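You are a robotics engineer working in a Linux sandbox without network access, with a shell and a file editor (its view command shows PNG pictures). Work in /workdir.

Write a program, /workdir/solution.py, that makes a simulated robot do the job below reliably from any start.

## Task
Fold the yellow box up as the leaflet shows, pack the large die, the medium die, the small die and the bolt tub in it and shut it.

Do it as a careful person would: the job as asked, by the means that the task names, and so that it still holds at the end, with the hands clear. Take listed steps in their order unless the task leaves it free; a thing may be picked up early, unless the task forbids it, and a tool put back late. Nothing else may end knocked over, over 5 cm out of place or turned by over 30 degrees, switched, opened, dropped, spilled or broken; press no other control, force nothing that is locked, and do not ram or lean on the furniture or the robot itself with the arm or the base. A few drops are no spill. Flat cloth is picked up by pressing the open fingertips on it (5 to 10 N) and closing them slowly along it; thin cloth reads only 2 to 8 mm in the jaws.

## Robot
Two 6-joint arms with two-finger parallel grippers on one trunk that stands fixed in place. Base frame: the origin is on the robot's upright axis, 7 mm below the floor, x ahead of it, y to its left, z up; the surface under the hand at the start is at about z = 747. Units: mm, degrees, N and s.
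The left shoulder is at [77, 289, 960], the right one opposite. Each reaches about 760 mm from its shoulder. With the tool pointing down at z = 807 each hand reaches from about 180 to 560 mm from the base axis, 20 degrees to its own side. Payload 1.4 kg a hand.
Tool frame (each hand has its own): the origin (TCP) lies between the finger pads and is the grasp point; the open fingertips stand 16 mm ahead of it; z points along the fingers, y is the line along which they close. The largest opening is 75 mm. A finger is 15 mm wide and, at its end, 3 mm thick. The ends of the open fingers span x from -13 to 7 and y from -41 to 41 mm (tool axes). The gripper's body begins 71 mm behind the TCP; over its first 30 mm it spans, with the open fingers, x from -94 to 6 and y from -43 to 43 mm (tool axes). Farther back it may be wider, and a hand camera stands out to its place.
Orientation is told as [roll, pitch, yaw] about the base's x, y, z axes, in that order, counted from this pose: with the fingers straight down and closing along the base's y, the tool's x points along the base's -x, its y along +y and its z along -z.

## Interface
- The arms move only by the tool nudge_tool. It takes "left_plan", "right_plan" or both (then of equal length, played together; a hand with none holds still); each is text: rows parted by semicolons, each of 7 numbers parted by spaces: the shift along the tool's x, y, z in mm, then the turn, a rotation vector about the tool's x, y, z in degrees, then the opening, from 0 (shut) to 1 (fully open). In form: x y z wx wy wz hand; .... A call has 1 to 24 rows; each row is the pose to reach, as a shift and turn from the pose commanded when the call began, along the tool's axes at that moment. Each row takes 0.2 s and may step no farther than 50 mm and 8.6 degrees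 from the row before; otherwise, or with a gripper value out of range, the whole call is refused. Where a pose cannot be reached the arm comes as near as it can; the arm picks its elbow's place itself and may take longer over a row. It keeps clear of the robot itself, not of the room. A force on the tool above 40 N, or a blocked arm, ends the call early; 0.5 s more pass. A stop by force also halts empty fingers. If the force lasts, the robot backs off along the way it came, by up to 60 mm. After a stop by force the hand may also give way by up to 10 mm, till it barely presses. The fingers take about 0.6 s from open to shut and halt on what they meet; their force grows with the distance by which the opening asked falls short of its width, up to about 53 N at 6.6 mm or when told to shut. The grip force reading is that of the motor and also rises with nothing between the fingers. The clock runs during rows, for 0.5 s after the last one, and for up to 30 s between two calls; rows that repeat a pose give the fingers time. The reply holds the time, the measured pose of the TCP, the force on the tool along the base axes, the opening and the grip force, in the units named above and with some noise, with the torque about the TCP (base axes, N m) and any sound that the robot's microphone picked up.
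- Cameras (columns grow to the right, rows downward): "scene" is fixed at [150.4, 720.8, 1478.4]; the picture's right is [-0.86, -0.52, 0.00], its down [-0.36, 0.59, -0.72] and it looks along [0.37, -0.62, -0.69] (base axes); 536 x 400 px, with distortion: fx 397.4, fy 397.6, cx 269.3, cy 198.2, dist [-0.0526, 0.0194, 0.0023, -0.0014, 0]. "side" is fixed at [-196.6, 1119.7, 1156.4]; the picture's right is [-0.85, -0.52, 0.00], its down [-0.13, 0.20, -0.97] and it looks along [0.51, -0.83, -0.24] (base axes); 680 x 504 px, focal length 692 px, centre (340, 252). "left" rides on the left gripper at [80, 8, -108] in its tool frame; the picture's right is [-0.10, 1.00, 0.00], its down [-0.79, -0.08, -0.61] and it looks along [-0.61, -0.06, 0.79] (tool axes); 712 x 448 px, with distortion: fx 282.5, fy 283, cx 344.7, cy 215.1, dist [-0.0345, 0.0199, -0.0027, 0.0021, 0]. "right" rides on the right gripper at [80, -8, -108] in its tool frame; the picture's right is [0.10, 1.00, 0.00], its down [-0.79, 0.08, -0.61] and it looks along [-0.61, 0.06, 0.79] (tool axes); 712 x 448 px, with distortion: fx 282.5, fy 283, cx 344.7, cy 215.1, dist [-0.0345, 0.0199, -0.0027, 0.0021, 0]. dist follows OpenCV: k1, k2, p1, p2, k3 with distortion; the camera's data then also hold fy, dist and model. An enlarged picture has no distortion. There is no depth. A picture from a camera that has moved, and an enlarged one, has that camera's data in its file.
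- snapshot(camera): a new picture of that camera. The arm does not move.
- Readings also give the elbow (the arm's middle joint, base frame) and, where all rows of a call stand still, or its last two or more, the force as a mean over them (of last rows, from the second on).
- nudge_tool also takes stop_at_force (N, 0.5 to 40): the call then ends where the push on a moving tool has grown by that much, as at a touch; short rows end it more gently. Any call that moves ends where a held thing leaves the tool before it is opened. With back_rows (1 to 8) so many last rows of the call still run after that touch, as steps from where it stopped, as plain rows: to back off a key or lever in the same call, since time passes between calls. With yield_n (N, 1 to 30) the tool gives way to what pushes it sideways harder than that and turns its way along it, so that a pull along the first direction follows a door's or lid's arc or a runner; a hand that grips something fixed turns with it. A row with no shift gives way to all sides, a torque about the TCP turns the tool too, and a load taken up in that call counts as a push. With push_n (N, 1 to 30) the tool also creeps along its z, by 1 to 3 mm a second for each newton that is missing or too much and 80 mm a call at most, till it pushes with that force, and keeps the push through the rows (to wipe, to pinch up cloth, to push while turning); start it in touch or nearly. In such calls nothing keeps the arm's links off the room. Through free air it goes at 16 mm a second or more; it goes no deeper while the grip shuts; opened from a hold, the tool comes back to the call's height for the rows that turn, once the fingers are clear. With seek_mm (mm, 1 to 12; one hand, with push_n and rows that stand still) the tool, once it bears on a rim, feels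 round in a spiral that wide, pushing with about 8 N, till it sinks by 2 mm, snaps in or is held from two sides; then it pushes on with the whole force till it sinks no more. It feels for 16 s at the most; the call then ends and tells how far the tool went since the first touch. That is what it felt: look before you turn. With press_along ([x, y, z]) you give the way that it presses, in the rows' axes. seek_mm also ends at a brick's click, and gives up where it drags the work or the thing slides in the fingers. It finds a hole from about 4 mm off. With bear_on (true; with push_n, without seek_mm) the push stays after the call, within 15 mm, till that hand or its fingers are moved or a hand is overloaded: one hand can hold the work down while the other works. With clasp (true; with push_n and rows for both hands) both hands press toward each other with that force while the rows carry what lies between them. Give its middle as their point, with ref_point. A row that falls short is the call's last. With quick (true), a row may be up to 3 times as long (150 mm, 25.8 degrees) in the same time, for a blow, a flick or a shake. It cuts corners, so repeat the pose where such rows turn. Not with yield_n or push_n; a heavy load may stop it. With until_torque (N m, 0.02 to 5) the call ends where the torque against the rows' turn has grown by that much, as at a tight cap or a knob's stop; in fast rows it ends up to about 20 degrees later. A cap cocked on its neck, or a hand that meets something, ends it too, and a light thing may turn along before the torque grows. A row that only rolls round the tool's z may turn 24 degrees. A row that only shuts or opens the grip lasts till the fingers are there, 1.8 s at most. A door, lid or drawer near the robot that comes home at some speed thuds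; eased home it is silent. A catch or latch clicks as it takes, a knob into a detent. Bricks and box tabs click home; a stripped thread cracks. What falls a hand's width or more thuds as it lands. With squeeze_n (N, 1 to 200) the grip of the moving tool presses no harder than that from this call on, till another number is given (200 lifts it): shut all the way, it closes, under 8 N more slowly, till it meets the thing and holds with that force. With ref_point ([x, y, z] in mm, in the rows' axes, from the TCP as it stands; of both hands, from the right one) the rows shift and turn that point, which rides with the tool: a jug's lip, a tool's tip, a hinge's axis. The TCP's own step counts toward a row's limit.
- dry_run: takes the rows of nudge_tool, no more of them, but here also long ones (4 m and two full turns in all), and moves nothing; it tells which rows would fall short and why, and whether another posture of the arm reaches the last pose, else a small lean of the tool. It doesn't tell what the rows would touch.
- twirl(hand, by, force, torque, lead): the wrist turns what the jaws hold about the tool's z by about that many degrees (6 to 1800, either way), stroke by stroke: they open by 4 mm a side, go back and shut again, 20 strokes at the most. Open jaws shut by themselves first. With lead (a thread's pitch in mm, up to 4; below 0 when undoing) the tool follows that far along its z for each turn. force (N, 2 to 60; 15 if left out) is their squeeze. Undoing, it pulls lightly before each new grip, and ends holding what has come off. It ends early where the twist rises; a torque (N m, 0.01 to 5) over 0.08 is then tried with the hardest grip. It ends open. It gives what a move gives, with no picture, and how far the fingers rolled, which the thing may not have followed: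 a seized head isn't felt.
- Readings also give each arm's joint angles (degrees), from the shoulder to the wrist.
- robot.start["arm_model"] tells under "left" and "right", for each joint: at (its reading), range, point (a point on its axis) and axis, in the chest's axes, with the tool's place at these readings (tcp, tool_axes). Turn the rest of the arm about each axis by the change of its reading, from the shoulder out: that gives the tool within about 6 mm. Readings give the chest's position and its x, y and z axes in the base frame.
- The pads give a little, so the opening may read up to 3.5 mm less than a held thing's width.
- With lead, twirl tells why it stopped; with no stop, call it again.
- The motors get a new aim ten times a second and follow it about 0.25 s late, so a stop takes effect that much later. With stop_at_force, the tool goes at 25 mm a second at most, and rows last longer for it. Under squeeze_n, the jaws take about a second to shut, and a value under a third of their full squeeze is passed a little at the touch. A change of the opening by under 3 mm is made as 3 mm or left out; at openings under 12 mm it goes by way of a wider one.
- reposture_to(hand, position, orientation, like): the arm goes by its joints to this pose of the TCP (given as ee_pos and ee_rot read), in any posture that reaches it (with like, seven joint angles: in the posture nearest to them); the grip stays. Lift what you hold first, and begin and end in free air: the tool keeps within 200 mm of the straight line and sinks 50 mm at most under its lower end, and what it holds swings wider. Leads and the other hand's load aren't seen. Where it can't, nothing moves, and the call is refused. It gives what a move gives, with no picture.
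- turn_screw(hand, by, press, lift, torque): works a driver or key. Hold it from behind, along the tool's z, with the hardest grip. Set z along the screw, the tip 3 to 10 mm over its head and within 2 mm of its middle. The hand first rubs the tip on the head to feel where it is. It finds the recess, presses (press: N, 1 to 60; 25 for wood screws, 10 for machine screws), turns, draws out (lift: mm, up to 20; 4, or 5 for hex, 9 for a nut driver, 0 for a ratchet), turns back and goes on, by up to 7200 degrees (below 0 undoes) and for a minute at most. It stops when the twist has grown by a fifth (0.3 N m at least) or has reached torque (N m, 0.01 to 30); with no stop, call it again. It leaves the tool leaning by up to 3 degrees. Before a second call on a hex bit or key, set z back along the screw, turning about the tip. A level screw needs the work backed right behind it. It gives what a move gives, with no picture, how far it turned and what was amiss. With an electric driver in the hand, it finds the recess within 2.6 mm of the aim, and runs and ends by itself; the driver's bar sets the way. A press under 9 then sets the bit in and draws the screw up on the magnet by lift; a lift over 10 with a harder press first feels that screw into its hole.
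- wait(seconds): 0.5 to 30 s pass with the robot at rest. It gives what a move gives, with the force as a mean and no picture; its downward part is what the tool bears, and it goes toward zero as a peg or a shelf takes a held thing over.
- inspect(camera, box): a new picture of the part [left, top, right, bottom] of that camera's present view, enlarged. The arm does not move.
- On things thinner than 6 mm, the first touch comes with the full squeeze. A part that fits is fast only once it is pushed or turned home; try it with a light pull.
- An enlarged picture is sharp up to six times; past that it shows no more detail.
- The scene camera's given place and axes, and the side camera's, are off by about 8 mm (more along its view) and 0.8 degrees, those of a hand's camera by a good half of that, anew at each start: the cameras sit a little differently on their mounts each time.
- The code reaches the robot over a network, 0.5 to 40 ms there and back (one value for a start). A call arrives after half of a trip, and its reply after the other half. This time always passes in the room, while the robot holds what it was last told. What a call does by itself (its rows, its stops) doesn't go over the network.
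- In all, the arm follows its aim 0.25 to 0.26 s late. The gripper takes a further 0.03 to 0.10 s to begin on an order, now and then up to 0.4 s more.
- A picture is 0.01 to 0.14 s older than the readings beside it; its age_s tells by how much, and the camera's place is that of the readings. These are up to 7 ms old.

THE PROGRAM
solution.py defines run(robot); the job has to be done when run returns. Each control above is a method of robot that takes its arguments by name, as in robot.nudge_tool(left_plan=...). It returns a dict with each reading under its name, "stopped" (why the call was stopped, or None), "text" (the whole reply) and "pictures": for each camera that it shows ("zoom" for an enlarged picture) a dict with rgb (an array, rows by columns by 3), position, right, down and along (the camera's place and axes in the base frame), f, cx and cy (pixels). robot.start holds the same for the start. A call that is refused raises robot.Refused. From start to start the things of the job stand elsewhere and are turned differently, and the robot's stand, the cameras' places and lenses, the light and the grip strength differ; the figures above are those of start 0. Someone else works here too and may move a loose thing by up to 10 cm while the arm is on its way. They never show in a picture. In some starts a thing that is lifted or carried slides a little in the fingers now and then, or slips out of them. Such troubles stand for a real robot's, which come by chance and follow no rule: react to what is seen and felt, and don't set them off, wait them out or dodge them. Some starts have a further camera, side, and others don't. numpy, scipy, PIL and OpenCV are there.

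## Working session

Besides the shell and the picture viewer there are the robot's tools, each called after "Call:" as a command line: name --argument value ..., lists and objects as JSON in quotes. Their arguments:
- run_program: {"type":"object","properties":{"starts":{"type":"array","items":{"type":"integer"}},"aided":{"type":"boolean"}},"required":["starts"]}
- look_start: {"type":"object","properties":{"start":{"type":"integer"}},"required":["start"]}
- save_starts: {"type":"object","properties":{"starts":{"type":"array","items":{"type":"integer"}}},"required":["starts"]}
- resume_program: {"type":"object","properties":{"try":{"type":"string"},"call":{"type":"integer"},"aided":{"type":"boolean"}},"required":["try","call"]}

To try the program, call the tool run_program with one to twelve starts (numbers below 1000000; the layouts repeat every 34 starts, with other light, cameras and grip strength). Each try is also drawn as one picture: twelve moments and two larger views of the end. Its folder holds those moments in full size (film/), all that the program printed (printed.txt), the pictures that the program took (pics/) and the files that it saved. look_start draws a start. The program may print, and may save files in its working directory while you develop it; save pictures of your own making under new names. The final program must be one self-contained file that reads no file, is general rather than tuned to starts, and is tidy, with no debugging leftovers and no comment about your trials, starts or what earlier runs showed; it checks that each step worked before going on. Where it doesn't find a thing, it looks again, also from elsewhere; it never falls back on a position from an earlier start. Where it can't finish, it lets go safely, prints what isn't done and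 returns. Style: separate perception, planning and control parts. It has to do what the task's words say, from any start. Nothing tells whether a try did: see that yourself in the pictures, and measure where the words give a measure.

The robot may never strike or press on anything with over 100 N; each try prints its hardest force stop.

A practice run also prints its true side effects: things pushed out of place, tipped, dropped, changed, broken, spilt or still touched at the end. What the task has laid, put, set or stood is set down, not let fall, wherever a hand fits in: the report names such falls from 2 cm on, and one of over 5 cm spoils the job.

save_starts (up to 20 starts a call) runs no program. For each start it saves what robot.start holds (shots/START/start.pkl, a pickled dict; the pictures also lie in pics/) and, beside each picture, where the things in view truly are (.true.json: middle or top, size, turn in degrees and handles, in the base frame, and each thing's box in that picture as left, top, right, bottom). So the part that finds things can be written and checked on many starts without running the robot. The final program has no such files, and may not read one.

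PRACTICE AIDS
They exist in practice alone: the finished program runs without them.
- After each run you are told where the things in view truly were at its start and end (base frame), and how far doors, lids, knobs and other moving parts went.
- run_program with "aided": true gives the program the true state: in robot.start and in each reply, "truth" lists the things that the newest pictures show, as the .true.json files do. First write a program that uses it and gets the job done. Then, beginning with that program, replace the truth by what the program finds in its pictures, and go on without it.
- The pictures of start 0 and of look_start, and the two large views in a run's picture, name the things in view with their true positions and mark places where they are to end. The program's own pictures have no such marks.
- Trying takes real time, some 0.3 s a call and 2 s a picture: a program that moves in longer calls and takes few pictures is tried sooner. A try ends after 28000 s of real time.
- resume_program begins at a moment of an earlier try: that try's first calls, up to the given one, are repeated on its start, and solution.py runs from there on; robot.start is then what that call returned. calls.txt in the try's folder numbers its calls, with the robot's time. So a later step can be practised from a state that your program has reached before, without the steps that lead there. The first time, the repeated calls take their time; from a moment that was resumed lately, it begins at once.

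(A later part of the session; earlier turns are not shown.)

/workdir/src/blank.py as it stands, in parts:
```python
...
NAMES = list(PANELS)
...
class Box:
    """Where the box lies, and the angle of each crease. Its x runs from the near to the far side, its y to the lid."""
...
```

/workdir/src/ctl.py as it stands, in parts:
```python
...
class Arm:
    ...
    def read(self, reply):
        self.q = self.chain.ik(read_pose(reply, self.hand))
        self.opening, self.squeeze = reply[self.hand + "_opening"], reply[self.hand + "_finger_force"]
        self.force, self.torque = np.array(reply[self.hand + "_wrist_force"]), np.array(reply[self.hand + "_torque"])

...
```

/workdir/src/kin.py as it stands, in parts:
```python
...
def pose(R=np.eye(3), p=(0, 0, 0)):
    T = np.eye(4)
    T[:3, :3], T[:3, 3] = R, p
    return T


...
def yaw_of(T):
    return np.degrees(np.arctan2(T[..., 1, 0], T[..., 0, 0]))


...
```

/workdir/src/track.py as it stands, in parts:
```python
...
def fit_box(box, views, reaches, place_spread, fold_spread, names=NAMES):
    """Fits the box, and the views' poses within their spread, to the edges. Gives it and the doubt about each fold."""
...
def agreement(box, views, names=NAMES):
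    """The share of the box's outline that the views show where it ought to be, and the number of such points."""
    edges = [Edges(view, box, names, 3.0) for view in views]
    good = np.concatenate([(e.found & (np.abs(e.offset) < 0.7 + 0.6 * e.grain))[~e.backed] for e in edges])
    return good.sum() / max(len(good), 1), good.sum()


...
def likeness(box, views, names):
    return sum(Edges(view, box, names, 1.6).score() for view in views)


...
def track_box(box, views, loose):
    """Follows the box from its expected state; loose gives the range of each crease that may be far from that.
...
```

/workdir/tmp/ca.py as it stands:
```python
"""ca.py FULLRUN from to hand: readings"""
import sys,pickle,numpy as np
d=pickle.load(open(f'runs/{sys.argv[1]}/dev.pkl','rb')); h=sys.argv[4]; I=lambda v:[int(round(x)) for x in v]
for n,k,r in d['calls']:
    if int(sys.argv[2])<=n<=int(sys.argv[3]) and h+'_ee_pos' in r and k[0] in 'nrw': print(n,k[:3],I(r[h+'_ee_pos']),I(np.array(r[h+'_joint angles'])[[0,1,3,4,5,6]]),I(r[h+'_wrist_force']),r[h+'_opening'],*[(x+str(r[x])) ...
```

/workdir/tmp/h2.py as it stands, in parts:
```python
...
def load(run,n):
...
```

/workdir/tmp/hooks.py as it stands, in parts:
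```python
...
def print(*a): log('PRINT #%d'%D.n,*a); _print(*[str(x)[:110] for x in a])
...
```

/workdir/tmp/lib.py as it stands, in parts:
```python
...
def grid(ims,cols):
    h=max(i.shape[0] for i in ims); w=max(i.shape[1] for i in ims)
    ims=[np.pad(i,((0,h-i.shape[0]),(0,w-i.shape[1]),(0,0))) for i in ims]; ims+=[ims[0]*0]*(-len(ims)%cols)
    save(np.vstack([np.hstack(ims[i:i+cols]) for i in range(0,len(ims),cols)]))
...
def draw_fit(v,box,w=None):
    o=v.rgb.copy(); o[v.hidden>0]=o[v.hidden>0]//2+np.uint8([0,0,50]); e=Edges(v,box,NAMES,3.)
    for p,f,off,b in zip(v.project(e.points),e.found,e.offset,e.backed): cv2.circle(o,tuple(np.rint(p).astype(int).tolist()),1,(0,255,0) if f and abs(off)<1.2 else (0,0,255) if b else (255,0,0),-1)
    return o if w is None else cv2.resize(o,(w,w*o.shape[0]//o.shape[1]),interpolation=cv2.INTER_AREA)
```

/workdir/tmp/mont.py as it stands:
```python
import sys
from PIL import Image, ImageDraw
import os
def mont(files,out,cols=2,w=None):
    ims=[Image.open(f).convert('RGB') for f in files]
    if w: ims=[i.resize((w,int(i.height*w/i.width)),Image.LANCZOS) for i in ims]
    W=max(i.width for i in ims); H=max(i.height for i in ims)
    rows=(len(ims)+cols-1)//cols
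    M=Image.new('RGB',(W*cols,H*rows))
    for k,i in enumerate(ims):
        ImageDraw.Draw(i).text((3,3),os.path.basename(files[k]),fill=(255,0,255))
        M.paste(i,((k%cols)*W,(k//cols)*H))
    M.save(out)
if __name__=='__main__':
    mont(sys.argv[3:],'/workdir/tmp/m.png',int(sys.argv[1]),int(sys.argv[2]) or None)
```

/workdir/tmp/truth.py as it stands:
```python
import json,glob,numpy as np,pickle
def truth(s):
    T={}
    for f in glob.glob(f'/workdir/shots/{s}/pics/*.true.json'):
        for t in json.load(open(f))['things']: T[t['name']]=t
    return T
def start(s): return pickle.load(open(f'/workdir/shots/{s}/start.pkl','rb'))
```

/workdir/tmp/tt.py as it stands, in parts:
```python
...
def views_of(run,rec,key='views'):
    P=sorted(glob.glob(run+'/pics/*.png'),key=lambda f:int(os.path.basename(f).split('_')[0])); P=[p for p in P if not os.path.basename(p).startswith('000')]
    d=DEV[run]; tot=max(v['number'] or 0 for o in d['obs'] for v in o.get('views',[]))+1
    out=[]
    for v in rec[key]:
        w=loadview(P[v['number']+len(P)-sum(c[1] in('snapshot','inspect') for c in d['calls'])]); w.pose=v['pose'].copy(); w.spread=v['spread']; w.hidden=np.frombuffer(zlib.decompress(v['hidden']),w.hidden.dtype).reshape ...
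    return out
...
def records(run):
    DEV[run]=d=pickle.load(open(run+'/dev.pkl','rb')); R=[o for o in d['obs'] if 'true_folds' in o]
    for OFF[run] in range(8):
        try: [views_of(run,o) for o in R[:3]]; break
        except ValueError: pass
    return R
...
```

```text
truly, at the start (base frame, mm): yellow box middle [488.0, 130.0, 736.0], turned -17.0 degrees; large die middle [714.0, -158.0, 751.0], turned -37.0 degrees; yellow box inside top [489.0, 131.0, 738.0], turned -17.0 degrees; medium die middle [484.0, -130.0, 750.0], turned 119.0 degrees; small die middle [469.0, -244.0, 749.0], turned 165.0 degrees; bolt tub middle [647.0, -46.0, 750.0], turned 62.0 degrees; yellow box left front ear middle [354.0, 70.0, 736.0], turned to -0.0 degrees (shut 90.0, open 0.0); yellow box left side middle [383.0, 163.0, 736.0], turned to -0.0 degrees (shut 90.0, open 0.0); yellow box front wall middle [459.0, 38.0, 736.0], turned to -0.0 degrees (shut 90.0, open 0.0); yellow box wall top middle [451.0, 12.0, 736.0], turned to -0.0 degrees (shut 90.0, open 0.0); yellow box inner wall middle [443.0, -13.0, 736.0], turned to 0.0 degrees (shut 90.0, open 0.0); yellow box left back ear middle [411.0, 254.0, 736.0], turned to 0.0 degrees (shut 90.0, open 0.0); yellow box back wall middle [517.0, 221.0, 736.0], turned to -0.0 degrees (shut 90.0, open 0.0); yellow box right front ear middle [564.0, 4.0, 736.0], turned to -0.0 degrees (shut 90.0, open 0.0); yellow box left lid wing middle [449.0, 340.0, 736.0], turned to 0.0 degrees (shut 90.0, open 0.0); yellow box right side middle [594.0, 97.0, 736.0], turned to 0.0 degrees (shut 90.0, open 0.0)
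truly, at the end (base frame, mm): yellow box middle [441.0, 23.0, 736.0], turned 20.0 degrees; large die middle [461.0, 58.0, 754.0], turned 51.0 degrees; yellow box inside top [441.0, 24.0, 738.0], turned 20.0 degrees; medium die middle [395.0, 35.0, 753.0], turned -11.0 degrees; small die middle [412.0, -10.0, 752.0], turned -85.0 degrees; bolt tub middle [483.0, 10.0, 753.0], turned 150.0 degrees; yellow box left front ear middle [411.0, -61.0, 760.0], turned to 89.6 degrees (shut 90.0, open 0.0); yellow box left side middle [360.0, -7.0, 760.0], turned to 90.3 degrees (shut 90.0, open 0.0)
truly, parts that move: yellow box left front ear turns from 90 (shut) to 0 (open) degrees: -0 at the start, -23.4 to 159.1 on the way, 89.6 at the end; yellow box left side turns from 90 (shut) to 0 (open) degrees: -0 at the start, -0 to 146.8 on the way, 90.3 at the end; yellow box front wall turns from 90 (shut) to 0 (open) degrees: -0 at the start, -2.4 to 90.6 on the way, 89.4 at the end; yellow box wall top turns from 90 (shut) to 0 (open) degrees: -0 at the start, -0.2 to 97.2 on the way, 91.6 at the end; yellow box inner wall turns from 90 (shut) to 0 (open) degrees: 0 at the start, 0 to 102.1 on the way, 87.5 at the end; yellow box left back ear turns from 90 (shut) to 0 (open) degrees: 0 at the start, -23.5 to 164.5 on the way, 89.7 at the end; yellow box back wall turns from 90 (shut) to 0 (open) degrees: -0 at the start, -6.6 to 90.6 on the way, 87.6 at the end; yellow box right front ear turns from 90 (shut) to 0 (open) degrees: -0 at the start, -21.2 to 159 on the way, 89.6 at the end
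Trying again: the large die is not where it was
Trying again: the large die is not where it was
The box is folded, packed and shut.

start 1051: the program ran to its end; ended at 1642 s after 854 calls; force stops 0; side effects: none; picture: runs/165_start1051/film.png
truly, at the start (base frame, mm): yellow box middle [331.0, 141.0, 737.0], turned 0.0 degrees; large die middle [454.0, -107.0, 752.0], turned -169.0 degrees; yellow box inside top [331.0, 143.0, 739.0], turned 0.0 degrees; medium die middle [327.0, -73.0, 751.0], turned -84.0 degrees; small die middle [530.0, -96.0, 750.0], turned 163.0 degrees; bolt tub middle [391.0, -125.0, 751.0], turned -3.0 degrees; yellow box left side middle [221.0, 141.0, 737.0], turned to -0.0 degrees (shut 90.0, open 0.0); yellow box front wall middle [332.0, 45.0, 737.0], turned to -0.0 degrees (shut 90.0, open 0.0); yellow box back wall middle [331.0, 237.0, 737.0], turned to -0.0 degrees (shut 90.0, open 0.0); yellow box left back ear middle [220.0, 236.0, 737.0], turned to 0.0 degrees (shut 90.0, open 0.0); yellow box left front ear middle [221.0, 43.0, 737.0], turned to -0.0 degrees (shut 90.0, open 0.0); yellow box wall top middle [332.0, 18.0, 737.0], turned to -0.0 degrees (shut 90.0, open 0.0); yellow box right side middle [442.0, 142.0, 737.0], turned to 0.0 degrees (shut 90.0, open 0.0); yellow box inner wall middle [332.0, -9.0, 737.0], turned to 0.0 degrees (shut 90.0, open 0.0); yellow box right back ear middle [441.0, 237.0, 737.0], turned to 0.0 degrees (shut 90.0, open 0.0); yellow box right front ear middle [442.0, 44.0, 737.0], turned to -0.0 degrees (shut 90.0, open 0.0)
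truly, at the end (base frame, mm): yellow box middle [347.0, 63.0, 737.0], turned 11.0 degrees; large die middle [307.0, 77.0, 755.0], turned 151.0 degrees; yellow box inside top [347.0, 65.0, 739.0], turned 11.0 degrees; medium die middle [385.0, 45.0, 754.0], turned 115.0 degrees; small die middle [377.0, 95.0, 753.0], turned -113.0 degrees; bolt tub middle [337.0, 28.0, 754.0], turned 137.0 degrees; yellow box right back ear middle [392.0, 141.0, 760.0], turned to 91.6 degrees (shut 90.0, open 0.0); caddy middle [374.0, 664.0, 749.0], turned -86.0 degrees; yellow box back wall middle [333.0, 134.0, 761.0], turned to 87.7 degrees (shut 90.0, open 0.0); yellow box left back ear middle [275.0, 118.0, 761.0], turned to 89.7 degrees (shut 90.0, open 0.0); die box leaflet middle [671.0, 223.0, 868.0], turned -85.0 degrees; yellow box lid middle [346.0, 70.0, 782.0], turned to 95.1 degrees (shut 90.0, open 0.0); yellow box right lid wing middle [424.0, 83.0, 764.0], turned to 98.1 degrees (shut 90.0, open 0.0); yellow box right side middle [431.0, 80.0, 761.0], turned to 91.5 degrees (shut 90.0, open 0.0); yellow box left lid wing middle [267.0, 52.0, 764.0], turned to 94.7 degrees (shut 90.0, open 0.0); yellow box left side middle [262.0, 46.0, 761.0], turned to 89.7 degrees (shut 90.0, open 0.0)
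truly, parts that move: yellow box left side turns from 90 (shut) to 0 (open) degrees: -0 at the start, -0 to 142.8 on the way, 89.7 at the end; yellow box front wall turns from 90 (shut) to 0 (open) degrees: -0 at the start, -7.3 to 90.5 on the way, 89.4 at the end; yellow box back wall turns from 90 (shut) to 0 (open) degrees: -0 at the start, -1 to 90.7 on the way, 87.7 at the end; yellow box left back ear turns from 90 (shut) to 0 (open) degrees: 0 at the start, -14 to 164.2 on the way, 89.7 at the end; yellow box left front ear turns from 90 (shut) to 0 (open) degrees: -0 at the start, -14 to 160.1 on the way, 89.6 at the end; yellow box wall top turns from 90 (shut) to 0 (open) degrees: -0 at the start, -0.3 to 94.7 on the way, 88.6 at the end; yellow box right side turns from 90 (shut) to 0 (open) degrees: 0 at the start, 0 to 146.7 on the way, 91.5 at the end; yellow box inner wall turns from 90 (shut) to 0 (open) degrees: 0 at the start, 0 to 99.7 on the way, 90.6 at the end
The box is folded, packed and shut.

start 1053: the program ran to its end; ended at 1451 s after 762 calls; force stops 0; side effects: none; picture: runs/165_start1053/film.png
truly, at the start (base frame, mm): yellow box middle [465.0, 175.0, 750.0], turned 29.0 degrees; large die middle [482.0, -115.0, 765.0], turned 156.0 degrees; yellow box inside top [464.0, 176.0, 751.0], turned 29.0 degrees; medium die middle [596.0, -84.0, 763.0], turned 161.0 degrees; small die middle [489.0, -199.0, 762.0], turned 126.0 degrees; bolt tub middle [406.0, -93.0, 764.0], turned 89.0 degrees; yellow box left side middle [368.0, 121.0, 750.0], turned to 0.0 degrees (shut 90.0, open 0.0); yellow box left back ear middle [322.0, 204.0, 750.0], turned to 0.0 degrees (shut 90.0, open 0.0); yellow box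 left front ear middle [416.0, 36.0, 750.0], turned to -0.0 degrees (shut 90.0, open 0.0); yellow box left lid wing middle [285.0, 291.0, 750.0], turned to 0.0 degrees (shut 90.0, open 0.0); yellow box back wall middle [418.0, 259.0, 750.0], turned to -0.0 degrees (shut 90.0, open 0.0); yellow box front wall middle [511.0, 91.0, 750.0], turned to -0.0 degrees (shut 90.0, open 0.0); yellow box lid middle [374.0, 338.0, 750.0], turned to -0.0 degrees (shut 90.0, open 0.0); yellow box wall top middle [525.0, 67.0, 750.0], turned to -0.0 degrees (shut 90.0, open 0.0); yellow box inner wall middle [538.0, 44.0, 750.0], turned to -0.0 degrees (shut 90.0, open 0.0); yellow box right side middle [561.0, 229.0, 750.0], turned to 0.0 degrees (shut 90.0, open 0.0)
truly, at the end (base frame, mm): yellow box middle [429.0, 41.0, 750.0], turned 20.0 degrees; large die middle [383.0, 54.0, 768.0], turned -175.0 degrees; yellow box inside top [428.0, 43.0, 751.0], turned 20.0 degrees; medium die middle [451.0, 75.0, 766.0], turned -139.0 degrees; small die middle [399.0, 6.0, 765.0], turned -128.0 degrees; bolt tub middle [470.0, 34.0, 767.0], turned 79.0 degrees; yellow box left back ear middle [349.0, 84.0, 774.0], turned to 90.7 degrees (shut 90.0, open 0.0); yellow box back wall middle [403.0, 110.0, 774.0], turned to 87.6 degrees (shut 90.0, open 0.0); yellow box right back ear middle [461.0, 126.0, 774.0], turned to 90.6 degrees (shut 90.0, open 0.0); yellow box left front ear middle [399.0, -43.0, 774.0], turned to 89.6 degrees (shut 90.0, open 0.0); yellow box lid middle [426.0, 48.0, 795.0], turned to 94.7 degrees (shut 90.0, open 0.0); yellow box left lid wing middle [351.0, 18.0, 777.0], turned to 94.9 degrees (shut 90.0, open 0.0); yellow box left side middle [347.0, 11.0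, 774.0], turned to 89.7 degrees (shut 90.0, open 0.0)
truly, parts that move: yellow box left side turns from 90 (shut) to 0 (open) degrees: 0 at the start, 0 to 145.3 on the way, 89.7 at the end; yellow box left back ear turns from 90 (shut) to 0 (open) degrees: 0 at the start, -19.2 to 165.5 on the way, 90.7 at the end; yellow box left front ear turns from 90 (shut) to 0 (open) degrees: -0 at the start, -19.1 to 159.4 on the way, 89.6 at the end; yellow box left lid wing turns from 90 (shut) to 0 (open) degrees: 0 at the start, 0 to 162.2 on the way, 94.9 at the end; yellow box back wall turns from 90 (shut) to 0 (open) degrees: -0 at the start, -4.5 to 90.6 on the way, 87.6 at the end; yellow box front wall turns from 90 (shut) to 0 (open) degrees: -0 at the start, -6.8 to 90.8 on the way, 89.4 at the end; yellow box lid turns from 90 (shut) to 0 (open) degrees: -0 at the start, -0.7 to 94.7 on the way, 94.7 at the end; yellow box wall top turns from 90 (shut) to 0 (open) degrees: -0 at the start, -0.3 to 97.1 on the way, 90.7 at the end
The box is folded, packed and shut.
```

```bash
cd /workdir; awk '/ front r /{p=1} p' runs/165_start725/dev.txt | grep -v "find#" | head -60 | cut -c1-170
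```

```text
#434 t=880/979 front r (-15, -1, 20) pin [45. 42.] tilt 20
  see#441 (325,142,40)  agree 0.75/328
  see#452 (318,144,36) front=-0 roll=1 agree 0.80/474 moved 8/4
#462 t=950/1054 front r (15, -1, 10) pin [ 0. 58.] tilt 10
  see#468 (317,145,36)  agree 0.73/326
  see#478 (317,144,36) front=0 roll=6 agree 0.82/460
#479 t=993/1091 front r (0, -1, 10) pin [ 0. 58.] tilt 20
  see#486 (317,144,36)  agree 0.80/408
  see#497 (317,143,36) front=36 roll=42 agree 0.51/243 TRUE front=41 top=20 inner=2 SEEN front=36 top=-10 inner=53
  see#507 (317,144,36) front=40 roll=32 agree 0.56/798 TRUE top=20 inner=2 SEEN top=-19 inner=52
  examined#507 front=40 top=-19 inner=52 ns=76 nfe=84 nbe=90 fs=77 ffe=82 fbe=90
#516 t=1084/1194 roll r (0, -1, 10) pin [ 0. 58.] tilt 30
  see#523 (317,143,36)  agree 0.55/199
   stuck#529 tip [ -5.9 -72.3  56.3] dev [-5.9 -9.9  5.9] op 37.7 front=94 top=62 inner=9 ns=79 nfe=116 fs=79 ffe=116
   stuck#535 tip [ -0.  -57.7  53.4] dev [-0.  -1.1  4.8] op 50.0 front=92 top=63 inner=26 ns=84 nfe=117 fs=84 ffe=116
   [539]  stopped in row 4 (right hand): the held thing left the tool; the comma
   rolling#540 tip [-18.8 -63.4  11. ] dev [-18.8  -8.5 -33.9] op 53.0 front=62 top=43 inner=22 ns=82 fs=83 ffe=84
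   [543]  stopped in row 3 (left hand): the force on the tool passed its limit a
PRINT #543 Trying again: stopped in row 3 (left hand): the force on the tool passed its limit at 40 N (the readings are from after the stop); the commanded pose is now th
  see#559 (317,142,36) front=41 roll=53 agree 0.77/683
  examined#559 front=41 top=34 inner=19 ns=81 nfe=83 nbe=90 fs=81 ffe=78 fbe=89 WAS ffe=82
   move#577 s R (408,-120)>(408,-264) tilt 0 cost 0
   spot#580 small die shift [-1.5 -1.   0. ] like 0.92 err 4
   spot#590 small die shift [-2.  0.] like 0.92 err 6
#598 t=1277 carry l to (340,-60,30)
  see#603 (317,142,36)  agree 0.74/456
   gripped#610 tip [86.7  1.  23.9] dev [-3.5  1.  -2.9] op 2.4 nfe=83
  see#617 (338,-58,30)  agree 0.85/621
#617 t=1307/1418 roll r (20, -1, 0) pin [ 0. 42.] tilt 30
  see#623 (338,-58,30)  agree 0.82/419
   rolling#630 tip [  9.9 -65.6  21.3] dev [-10.1  -6.8 -26.9] op 46.9 front=88 top=96 inner=44 fs=90
   [633]  stopped in row 1 (right hand): the held thing left the tool; the comma
   pinched#636 tip [ 11.  -69.4  18.3] dev [-9.  -0.3  0.8] op 8.5 front=90 top=73 inner=107 fs=88
   [641] click, click 
   pinched#641 tip [ 20.  -69.5  14.9] dev [ 0.  -0.4 -2.6] op 8.5 front=90 top=89 inner=91 fs=89
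   pinched#646 tip [ 20.3 -69.6  14.1] dev [ 0.3 -0.5 -3.4] op 8.5 front=90 top=94 inner=86 fs=90
  see#652 (339,-60,30)  agree 0.93/402
#653 t=1366/1492 flap l (40, 1, 20) 
  see#674 (339,-60,30) flap=1 agree 0.96/667
#674 t=1410/1528 far_wing l (200, 1, 20) 
  see#688 (339,-60,30) fw=0 agree 0.97/743
#688 t=1440/1558 far_wing l (184, 1, 20) 
  see#699 (340,-60,30) fw=0 agree 0.96/713
#699 t=1463/1585 far_wing l (216, 1, 20) 
  see#712 (340,-60,30) fw=1 agree 0.96/731
#712 t=1488/1614 flap l (40, 1, 20) 
  see#729 (340,-60,30) flap=20 agree 0.97/672
#729 t=1523/1646 flap l (40, 1, 20) 
  see#740 (341,-65,30) flap=33 agree 0.96/666 moved 6/0
#740 t=1543/1665 far_wing l (184, 1, 20) 
  see#750 (342,-66,30) fw=1 agree 0.96/719
#750 t=1567/1687 flap l (40, 1, 20) 
  see#760 (342,-66,30) flap=56 agree 0.95/663
#760 t=1588/1706 far_wing l (200, 1, 20) 
  see#773 (342,-66,30) fw=19 agree 0.96/739
#773 t=1617/1732 far_wing l (200, 1, 20) 
  see#784 (342,-66,30) fw=34 agree 0.96/728
#784 t=1636/1752 far_wing l (200, 1, 20) 
  see#794 (342,-66,30) fw=79 agree 0.96/706
#794 t=1654/1770 far_wing l (200, 1, 20) 
```

```bash
cd /workdir; cat > tmp/rs.py <<'EOF'
import glob,pickle,re
rows=[]
for r in sorted(glob.glob('runs/16[1235]_*')):
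    L=open(r+'/dev.txt').read().split('\n'); R=[i for i,l in enumerate(L) if ' roll r' in l]
    if not R: continue
    n=int(L[R[0]].split()[0][1:]); d=pickle.load(open(r+'/dev.pkl','rb'))
    T=[o['truth'] for o in d['obs'] if o.get('n',0)<=n and o.get('truth')][-1]
    g=lambda k:[v for kk,v in T['yellow box '+k].items() if kk in('angle','at','turned_to','value')] or T['yellow box '+k]
    if not rows: print(T['yellow box left side'])
    seg=[]
    for l in L[R[0]+1:]:
        if l.startswith('#'): break
        seg.append(l)
    rows.append((r[5:],T,len(R),sum('stuck' in l for l in seg),sum('pinched' in l for l in seg)))
pickle.dump(rows,open('tmp/rs.pkl','wb')); print(len(rows))
EOF
python tmp/rs.py; grep -n "def true_box" -A8 tmp/hooks.py | cut -c1-200; grep -nE "ns=|fs=" runs/165_start725/dev.txt | head -16 | cut -c1-150
```

```text
31:def true_box():
32-    b=D.truth['yellow box']; c=b['centre']
33-    B=D.M@level_pose(c[0],c[1],0,b['yaw']); B[2,3]=D.level
34-    return Box(B,{n:t['now'] for n,t in D.truth.items() if 'now' in t and n in PANELS})
35-def wrap(owner,name):
36-    def deco(f):
37-        old=getattr(owner,name) if owner else globals()[name]
38-        new=lambda *a,**k:f(old,*a,**k)
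39-        setattr(owner,name,new) if owner else globals().__setitem__(name,new)
11:  see#87 (324,103,50) ns=16 agree 0.93/688
13:  see#98 (324,104,50) ns=30 agree 0.92/647
15:  see#108 (324,104,50) ns=66 agree 0.76/600
16:  see#116 (324,104,50) ns=67 agree 0.72/1504
17:  examined#116 ns=67
19:  see#129 (324,104,50) ns=79 agree 0.83/649
21:  see#139 (324,104,50) ns=83 agree 0.87/664
23:  see#155 (324,105,50) fs=18 agree 0.88/849
25:  see#166 (324,104,50) fs=28 agree 0.88/835
27:  see#177 (324,104,50) fs=56 agree 0.86/799
29:  see#188 (324,104,50) fs=74 agree 0.86/789
31:  see#199 (324,104,50) fs=80 agree 0.86/804
33:  see#210 (323,103,50) fs=83 agree 0.87/801
35:  examined#218 top=4 ns=84 nfe=-6 nbe=-6 fs=82 ffe=-7 fbe=-7
69:  examined#400 top=3 ns=78 nfe=83 nbe=91 fs=78 ffe=79 fbe=90
75:   gripped#419 tip [-88.8   1.2  23.5] dev [ 2.8  1.2 -1.5] op 2.4 top=0 ns=77 nfe=83Traceback (most recent call last):
  File "/workdir/tmp/rs.py", line 9, in <module>
    if not rows: print(T['yellow box left side'])
                       ~^^^^^^^^^^^^^^^^^^^^^^^^
KeyError: 'yellow box left side'
```

```bash
cd /workdir; sed -i '/g=lambda/d; /if not rows/d' tmp/rs.py; cat >> tmp/rs.py <<'EOF'
a=lambda T,k:round(T[k]['now']) if k in T else -1
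for r,T,n,s,p in sorted(rows,key=lambda x:a(x[1],'near_side')+a(x[1],'far_side')):
    print(r[:3]+r[9:].rjust(5),*[a(T,k) for k in('near_side','far_side','near_front_ear','far_front_ear','front','top','inner')],'|',n,s,p,end='   ' if (k:=globals().get('k',0)+1)%2 else '\n')
EOF
python tmp/rs.py
```

```text
47
165 1051 0 83 0 -7 0 0 0 | 1 1 2   161  677 0 84 0 -7 0 0 0 | 1 1 2
165 1044 0 84 0 -11 0 0 0 | 1 1 5   165 1047 72 76 84 76 20 36 1 | 1 1 3
162  680 76 77 83 80 24 35 4 | 1 1 2   165 1034 73 80 83 83 23 37 4 | 1 1 2
165  725 76 77 83 80 41 20 2 | 2 2 0   162  695 78 76 84 85 23 38 1 | 1 1 3
163  709 74 80 83 87 38 25 2 | 1 1 3   165 1053 78 76 84 -5 -1 0 1 | 1 0 4
161  670 77 78 83 82 0 0 0 | 1 1 5   162  697 79 76 84 76 24 39 3 | 1 1 4
163  692 76 79 84 80 38 26 2 | 1 1 3   161  655 79 78 84 78 24 38 4 | 1 0 5
162  698 80 77 81 78 41 40 0 | 2 0 0   163  702 76 81 84 87 25 40 3 | 1 1 3
165 1036 76 81 83 82 28 34 1 | 1 1 3   165 1037 78 79 84 82 24 36 5 | 1 1 4
162  696 81 77 -10 -6 0 0 0 | 1 0 2   163  691 78 80 84 81 32 36 3 | 1 1 3
163  706 78 80 83 78 -1 0 1 | 1 1 3   161  654 81 78 -1 -9 -1 0 0 | 1 0 3
161  673 78 81 83 87 23 35 4 | 1 1 2   162  687 80 79 -1 0 0 0 0 | 1 0 3
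162  689 78 81 84 78 0 0 0 | 1 1 3   161  650 79 81 84 87 24 34 3 | 1 1 5
161  674 79 81 84 87 25 41 4 | 1 1 3   162  693 80 80 0 77 -1 0 1 | 1 1 4
163  695 78 82 84 88 24 35 6 | 1 0 3   163  701 80 80 84 -6 1 0 0 | 1 1 3
165 1038 79 81 84 81 1 0 0 | 1 1 5   161  647 80 81 84 -6 -1 0 1 | 1 1 4
162  685 78 83 84 -10 -1 0 0 | 1 1 5   162  691 82 79 84 81 -1 0 0 | 1 1 3
163  712 80 81 83 78 0 0 0 | 1 0 3   161  649 83 79 84 77 -1 0 1 | 1 1 3
161  652 81 81 85 87 24 42 2 | 1 1 3   162  690 81 81 84 -5 -1 0 1 | 1 1 3
163  703 80 82 -8 87 0 0 0 | 1 1 3   165 1033 80 82 -4 87 0 0 0 | 1 1 5
165 1048 80 82 -5 -6 0 0 0 | 1 0 3   161  648 80 83 85 -9 0 0 0 | 1 1 4
163  699 79 84 -6 83 0 0 0 | 1 0 3   163  700 82 81 84 -2 1 0 0 | 1 1 4
165 1050 81 82 -6 -7 -1 0 1 | 1 0 4   161  676 82 82 -8 -3 0 0 0 | 1 0 3
163  705 82 82 85 83 1 0 0 | 1 0 3   
```

```bash
cd /workdir; head -20 tmp/tt.py | cut -c1-220; grep -n "^def " tmp/lib.py; sed -n 1,9p runs/165_start725/dev.txt | cut -c1-170; sed -n 41,58p tmp/hooks.py | cut -c1-250
```

```text
"""tt.py RUNGLOB...: offline tracker test on recorded observations"""
exec(open('/workdir/tmp/lib.py').read()); import zlib
def views_of(run,rec,key='views'):
    P=sorted(glob.glob(run+'/pics/*.png'),key=lambda f:int(os.path.basename(f).split('_')[0])); P=[p for p in P if not os.path.basename(p).startswith('000')]
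    d=DEV[run]; tot=max(v['number'] or 0 for o in d['obs'] for v in o.get('views',[]))+1
    out=[]
    for v in rec[key]:
        w=loadview(P[v['number']+len(P)-sum(c[1] in('snapshot','inspect') for c in d['calls'])]); w.pose=v['pose'].copy(); w.spread=v['spread']; w.hidden=np.frombuffer(zlib.decompress(v['hidden']),w.hidden.dtype).reshape
    return out
DEV={}; OFF={}; NOSIDE=int(os.environ.get('NOSIDE',0))
def records(run):
    DEV[run]=d=pickle.load(open(run+'/dev.pkl','rb')); R=[o for o in d['obs'] if 'true_folds' in o]
    for OFF[run] in range(8):
        try: [views_of(run,o) for o in R[:3]]; break
        except ValueError: pass
    return R
if __name__=='__main__':
  for run in sorted(sum((glob.glob('/workdir/runs/'+a+'*') for a in sys.argv[1:]),[])):
    R=records(run); t0=time.time(); out=[]
    for o in R:
9:def loadpic(f):
11:def loadview(f): return View(loadpic(f))
12:def save(a,f='/workdir/tmp/m.png'): Image.fromarray(a).save(f)
13:def grid(ims,cols):
19:def draw_room(room,v,tag='',boxes=()):
27:def draw_fit(v,box,w=None):
mount left True [-5.  -7.1 10.3]
mount right True [ 3.6  0.7 -0.2]
   find#57 2 ['m2', 's2', 'l1', 'b2']
   find#60 3 ['s2', 'l1', 'm57', 'b2']
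   find#62 4 ['s2', 'l1', 'm2', 'b2']
   find#64 5 ['s2', 'l1', 'm703', 'b2']
   find#67 6 ['s2', 'l1', 'm2', 'b2']
   find#69 7 ['l1', 's2', 'm2', 'b2']
survey #69 t=118 wall 140 11 rms [0.8 1.3 1.  0.2 0.2 0.1] ['scene', 'side'] [323.3 102.9 741.5] 50
def fs(F,names): return ' '.join('%s=%.0f'%(SHORT.get(n,n),F[n]) for n in names)
@wrap(None,'track_box')
def _(old,box,views,loose):
    rec=dict(n=D.n,pose=box.pose,folds=box.folds,loose=loose,views=[vdata(v) for v in views]); D.obs.append(rec)
    b=old(box,views,loose); s='  see#%d (%.0f,%.0f,%.0f) %s agree %.2f/%d'%(D.n,*b.pose[:2,3],yaw_of(b.pose),fs(b.folds,['roll' if n=='top' else n for n in loose]),*agreement(b,views))
    if gap(b.pose,box.pose)[0]>4 or gap(b.pose,box.pose)[1]>2: s+=' moved %.0f/%.0f'%gap(b.pose,box.pose)
    if D.truth:
        t=true_box(); rec.update(true_pose=t.pose,true_folds=t.folds,fresh=set(D.fresh))
        bad=[n for n in NAMES[1:] if n in D.fresh and abs(t.folds[m:='roll' if n in('top','inner') else n]-b.folds[m])>4]
        if bad: s+=' TRUE '+fs(t.folds,bad)+' SEEN '+fs(b.folds,bad)
        if CHEAT: b=b.folded({n:t.folds[n] for n in bad})
        if 'yellow box' in D.fresh and (gap(t.pose,b.pose)[0]>3.5 or gap(t.pose,b.pose)[1]>1.5):
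            s+=' POSE OFF %.1f/%.1f'%gap(t.pose,b.pose)
            if CHEAT: b=b.moved(t.pose)
        if D.truth['yellow box'].get('tilt'): s+=' tilt %s'%D.truth['yellow box']['tilt']
    log(s); return b
@wrap(None,'review_folds')
def _(old,box,views,settled):
```

```bash
cd /workdir; cat > tmp/q1.py <<'EOF'
__name__='x'; exec(open('/workdir/tmp/tt.py').read())
run='/workdir/runs/165_start725'; R=records(run); ims=[]
for o in R:
    if o['n'] in(497,):
        V=views_of(run,o); b=track_box(Box(o['pose'],o['folds']),V,o['loose'])
        print(o['n'],'seen',{k:round(v) for k,v in b.folds.items() if abs(v)>2},b.pose[:3,3],yaw_of(b.pose),[np.round(agreement(b,[v]),2) for v in V],likeness(b,V,NAMES))
        ims+=[draw_fit(v,b,480) for v in V]
        V=views_of(run,o); t=Box(o['true_pose'],o['true_folds']); t2=fit_box(t,V,(4,2.5,2),3,{})[0]
        print('true',{k:round(v) for k,v in t.folds.items() if abs(v)>2},t.pose[:3,3],t2.pose[:3,3],yaw_of(t.pose),[np.round(agreement(t2,[v]),2) for v in V],likeness(t2,V,NAMES))
grid([cv2.resize(i,(480,340)) for i in ims],3)
EOF
python tmp/q1.py
```

```text
497 seen {'front': 31, 'top': -2, 'inner': 53, 'near_side': 76, 'near_front_ear': 86, 'near_back_ear': 90, 'far_side': 77, 'far_front_ear': 82, 'far_back_ear': 90, 'roll': 51} [317.1 143.1 741.5] 36.26472645773069 [array([ 0.9, 92. ]), array([ 0.4, 56. ]), array([  0.4, 116. ])] 181.5648606657982
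true {'front': 41, 'top': 20, 'near_side': 76, 'near_front_ear': 83, 'near_back_ear': 91, 'far_side': 77, 'far_front_ear': 79, 'far_back_ear': 90, 'roll': 22} [316.1 143.9 741.5] [316.8 143.3 741.5] 36.176783995105325 [array([  1., 110.]), array([ 0.8, 71. ]), array([  0.5, 128. ])] 266.2188878536225
```

View /workdir/tmp/m.png

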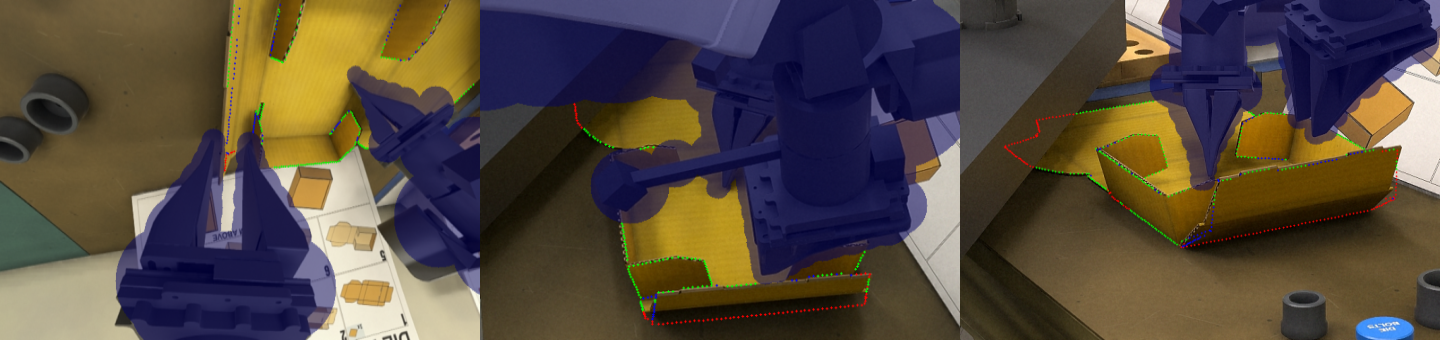

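```bash
cd /workdir; cat > tmp/q2.py <<'EOF'
__name__='x'; exec(open('/workdir/tmp/tt.py').read())
part=int(sys.argv[1]); OLD=SPRUNG_SHAPES; NEW=({"front":40,"top":20,"inner":2},)+OLD; out=[]
for run in sorted(glob.glob('/workdir/runs/16[1235]_*'))[part::2]:
    for o in records(run):
        if 'front' in o['loose'] and {'front','top','inner'}<=o['fresh']:
            res=[]
            for SPRUNG_SHAPES in (OLD,NEW):
                V=views_of(run,o); b=track_box(Box(o['pose'],o['folds']),V,o['loose']); res.append([round(b.folds[k]) for k in('front','top','inner')]+[round(agreement(b,V)[0]*100)])
            out.append((run[14:17]+run[23:].rjust(5),o['n'],o['folds']['front'],[round(o['true_folds'][k]) for k in('front','top','inner')],*res))
pickle.dump(out,open(f'tmp/q2_{part}_{NOSIDE}.pkl','wb'))
EOF
cat > tmp/q3.py <<'EOF'
import pickle,sys
o=sum((pickle.load(open(f'tmp/q2_{p}_{sys.argv[1]}.pkl','rb')) for p in(0,1)),[])
bad=lambda t,s:abs(t[0]-s[0])>4 or abs(t[1]+t[2]-s[1]-s[2])>5
print(len(o),'old bad',sum(bad(x[3],x[4]) for x in o),'new bad',sum(bad(x[3],x[5]) for x in o))
for x in o:
    if bad(x[3],x[4]) or bad(x[3],x[5]): print(x[:2],*x[3:])
if sys.argv[1]=='0': print(sorted(tuple(x[3]) for x in o if x[2]==44 and x[3][0]>5))
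EOF
export OMP_NUM_THREADS=1 OPENBLAS_NUM_THREADS=1; time (for s in 0 1; do NOSIDE=$s python tmp/q2.py 0 & NOSIDE=$s python tmp/q2.py 1; wait; python tmp/q3.py $s; done)
```

```text
112 old bad 11 new bad 5
('161  655', 381) [24, 38, 4] [29, 0, 40, 94] [29, 0, 40, 94]
('163  695', 323) [45, 1, 1] [43, 1, 7, 97] [43, 1, 7, 97]
('165 1038', 427) [33, 24, 1] [32, -15, 53, 69] [34, 21, 4, 80]
('165 1038', 436) [33, 24, 1] [32, -17, 54, 74] [35, 21, 4, 84]
('161  650', 414) [43, 10, 1] [30, 17, 23, 73] [43, 14, -3, 83]
('161  650', 423) [43, 10, 1] [38, 0, 22, 75] [42, 13, -2, 86]
('161  670', 393) [0, 5, -2] [4, -3, 0, 97] [4, -3, 0, 97]
('165 1034', 551) [45, 1, 1] [32, -1, 38, 74] [42, 14, -3, 74]
('165 1034', 573) [24, 37, 4] [23, 15, 33, 91] [23, 15, 33, 91]
('165  725', 497) [41, 20, 2] [31, -2, 53, 53] [40, 20, 2, 67]
('165  725', 507) [41, 20, 2] [40, -19, 52, 57] [40, 21, 2, 69]
[(8, 9, -1), (10, 8, -1), (11, 10, -1), (28, 34, 1), (29, 28, 1), (29, 28, 1), (29, 29, 1), (30, 27, 1), (30, 28, 1), (30, 28, 1), (30, 29, 1), (31, 26, 1), (32, 36, 3), (33, 24, 1), (33, 24, 1), (33, 24, 1), (33, 24, 1), (33, 24, 1), (33, 26, 1), (33, 36, 1), (33, 39, 1), (34, 29, 1), (35, 23, 1), (35, 24, 1), (36, 36, 1), (37, 22, 1), (37, 37, 0), (38, 25, 2), (38, 26, 2), (40, 16, 1), (40, 16, 1), (41, 12, 1), (41, 14, 2), (41, 20, 2), (41, 20, 2), (41, 40, 0), (42, 11, 1), (42, 11, 1), (42, 12, 1), (42, 12, 1), (42, 18, 1), (43, 10, 1), (43, 10, 1), (43, 11, 1), (43, 11, 1), (44, 1, 1), (44, 1, 1), (44, 1, 1), (44, 1, 1), (44, 2, 1), (44, 3, 1), (44, 4, 1), (45, 1, 1), (45, 1, 1), (45, 1, 1), (45, 1, 1), (45, 5, 1), (46, 1, 1)]
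112 old bad 11 new bad 5
('161  655', 381) [24, 38, 4] [29, 0, 40, 94] [29, 0, 40, 94]
('163  695', 323) [45, 1, 1] [43, 1, 7, 97] [43, 1, 7, 97]
('165 1038', 427) [33, 24, 1] [32, -15, 53, 69] [34, 21, 4, 80]
('165 1038', 436) [33, 24, 1] [32, -17, 54, 74] [35, 21, 4, 84]
('161  650', 414) [43, 10, 1] [30, 17, 23, 73] [43, 14, -3, 83]
('161  650', 423) [43, 10, 1] [38, 0, 22, 75] [42, 13, -2, 86]
('161  670', 393) [0, 5, -2] [4, -3, 0, 97] [4, -3, 0, 97]
('165 1034', 551) [45, 1, 1] [32, -1, 38, 74] [42, 14, -3, 74]
('165 1034', 573) [24, 37, 4] [23, 15, 33, 91] [23, 15, 33, 91]
('165  725', 497) [41, 20, 2] [31, -2, 53, 53] [40, 20, 2, 67]
('165  725', 507) [41, 20, 2] [40, -19, 52, 57] [40, 21, 2, 69]
real	3m47.971s
user	6m30.022s
sys	0m3.264s
```

```bash
cd /workdir; for r in runs/163_* runs/165_*; do grep -H -B2 "PRINT.*passed its limit" $r/dev.txt | grep -v PRINT | sed 's/runs.//; s/.dev.txt//; s/_start/ /' | cut -c1-80; done; grep -B4 -A6 "does not hold" runs/165_start1047/dev.txt | cut -c1-120
```

```text
163 701-#538 t=986/1029 near_wing l (200, -1, -10) 
163 701-   [545]  stopped in row 24 (left hand): the force on the tool passed it
163 706-#104 t=188/199 far_side l (0, -1, 0) 
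163 706-   [116]  stopped in row 12 (left hand): the force on the tool passed it
163 709-#738 t=1558 carry l to (340,100,0)
163 709-   [745]  stopped in row 1 (left hand): the force on the tool passed its
165 1034-   gripped#176 tip [-95.9  -2.1  21.2] dev [ 4.1 -2.1 -0.2] op 2.3 ns=6
165 1034-   [179]  stopped in row 4 (left hand): the force on the tool passed it
165 1037-#176 t=317/343 far_side l (0, 1, 0) 
165 1037-   [184]  stopped in row 1 (left hand): the force on the tool passed it
165 725-   rolling#540 tip [-18.8 -63.4  11. ] dev [-18.8  -8.5 -33.9] op 53.0 f
165 725-   [543]  stopped in row 3 (left hand): the force on the tool passed its
#827 t=1700 pack -
   move#827 b R (654,-76)>(429,69) tilt 40 cost 8
   spot#833 bolt tub shift [ 0.7 -1.3 -0.8] like 0.93 err 4
   [840]  stopped in row 6 (right hand): the held thing left the tool; the comma
PRINT #843 Trying again: the hand does not hold the bolt tub, or not that alone
  see#858 (387,77,20) back=34 lid=-0 agree 0.82/699
  examined#858 front=90 top=90 inner=90 back=34 flap=52 ns=90 nfe=90 nbe=89 nw=97 fs=90 ffe=90 fbe=91 fw=101
   find#862 2 ['m1', 's1', 'l2', 'b4']
   find#864 3 ['m4', 's2', 'l137', 'b4']
   find#866 4 ['m4', 'l1', 's1', 'b4']
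#866 t=1782 pack -
```

```bash
cd /workdir; python tmp/ca.py 165_start1047 834 843 right | cut -c1-80; python tmp/ca.py 165_start1034 176 179 left | cut -c1-80; grep -B4 "gripped#176" runs/165_start1034/dev.txt | cut -c1-100; grep -A5 "gripped#176" runs/165_start1034/dev.txt | tail -3| cut -c1-100; python tmp/ca.py 165_start1037 181 184 left | cut -c1-80;  python tmp/ca.py 163_start701 543 545 left | cut -c1-80; python tmp/ca.py 163_start706 114 116 left | cut -c1-80
```

```text
834 nud [642, -71, 774] [21, 66, 56, 16, 89, 1] [-11, -2, 1] 65.9 
835 nud [645, -70, 775] [21, 67, 56, 16, 89, 1] [-5, -2, 2] 65.9 
836 nud [645, -70, 774] [21, 67, 56, 16, 89, 1] [-1, 0, 2] 65.9 
837 nud [648, -68, 766] [21, 69, 53, 17, 89, 1] [-10, -3, 2] 65.9 
838 nud [648, -68, 766] [21, 69, 53, 17, 89, 1] [-8, -2, 2] 38.6 
839 nud [646, -70, 795] [21, 67, 50, 23, 89, 1] [-2, -1, -4] 38.6 
840 nud [615, -65, 849] [21, 61, 46, 38, 79, -16] [-1, 0, -1] 0.0 stopped in row
841 nud [425, 77, 826] [38, 53, 66, 45, 50, -68] [0, 0, 2] 0.0 
842 nud [428, 75, 826] [37, 53, 66, 45, 50, -68] [0, 1, 1] 0.0 
843 nud [428, 74, 824] [37, 53, 67, 44, 50, -68] [1, 1, 1] 0.0 
176 nud [410, 200, 767] [26, 30, 123, 9, 101, -52] [-4, 1, 2] 2.3 
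178 nud [321, 257, 775] [17, 7, 157, -6, 87, -89] [3, -2, -3] 2.1 
179 nud [320, 257, 767] [17, 10, 157, -8, 87, -89] [-1, 0, -2] 35.0 stopped in r
   find#163 3 ['l2', 's0', 'm1', 'b1']
   find#165 4 ['l3', 's1', 'm1', 'b1']
#165 t=329 carry l to (430,220,-20)
  see#170 (517,217,10)  agree 0.95/869
   gripped#176 tip [-95.9  -2.1  21.2] dev [ 4.1 -2.1 -0.2] op 2.3 ns=66
  see#193 (430,222,-20)  agree 0.98/1290
  examined#193 ns=56
   find#197 2 ['s0', 'l1', 'm28', 'b1']
181 nud [457, 156, 757] [26, 49, 88, 45, 90, -88] [-1, 0, 29] 74.5 
182 nud [453, 157, 756] [26, 48, 88, 46, 90, -88] [4, -2, 25] 67.9 
183 nud [420, 175, 748] [28, 32, 140, -24, 95, -87] [-6, 2, 28] 16.9 
184 nud [432, 169, 756] [28, 32, 139, -27, 95, -87] [2, -1, 1] 14.2 stopped in r
543 nud [406, 348, 757] [4, 32, 122, 23, 100, -107] [0, -1, 26] 74.8 
544 nud [412, 346, 757] [4, 33, 120, 24, 100, -107] [-2, 0, 28] 64.1 
545 nud [420, 346, 769] [7, 66, 67, 85, 107, -98] [-4, -2, 8] 31.8 stopped in ro
114 nud [514, 182, 761] [10, 55, 75, 52, 90, 106] [7, 0, 23] 63.7 
115 nud [508, 181, 770] [11, 42, 98, 28, 94, 107] [3, 1, 24] 62.4 
116 nud [507, 180, 781] [13, 34, 116, 3, 98, 108] [-2, 3, 6] 54.7 stopped in row
```

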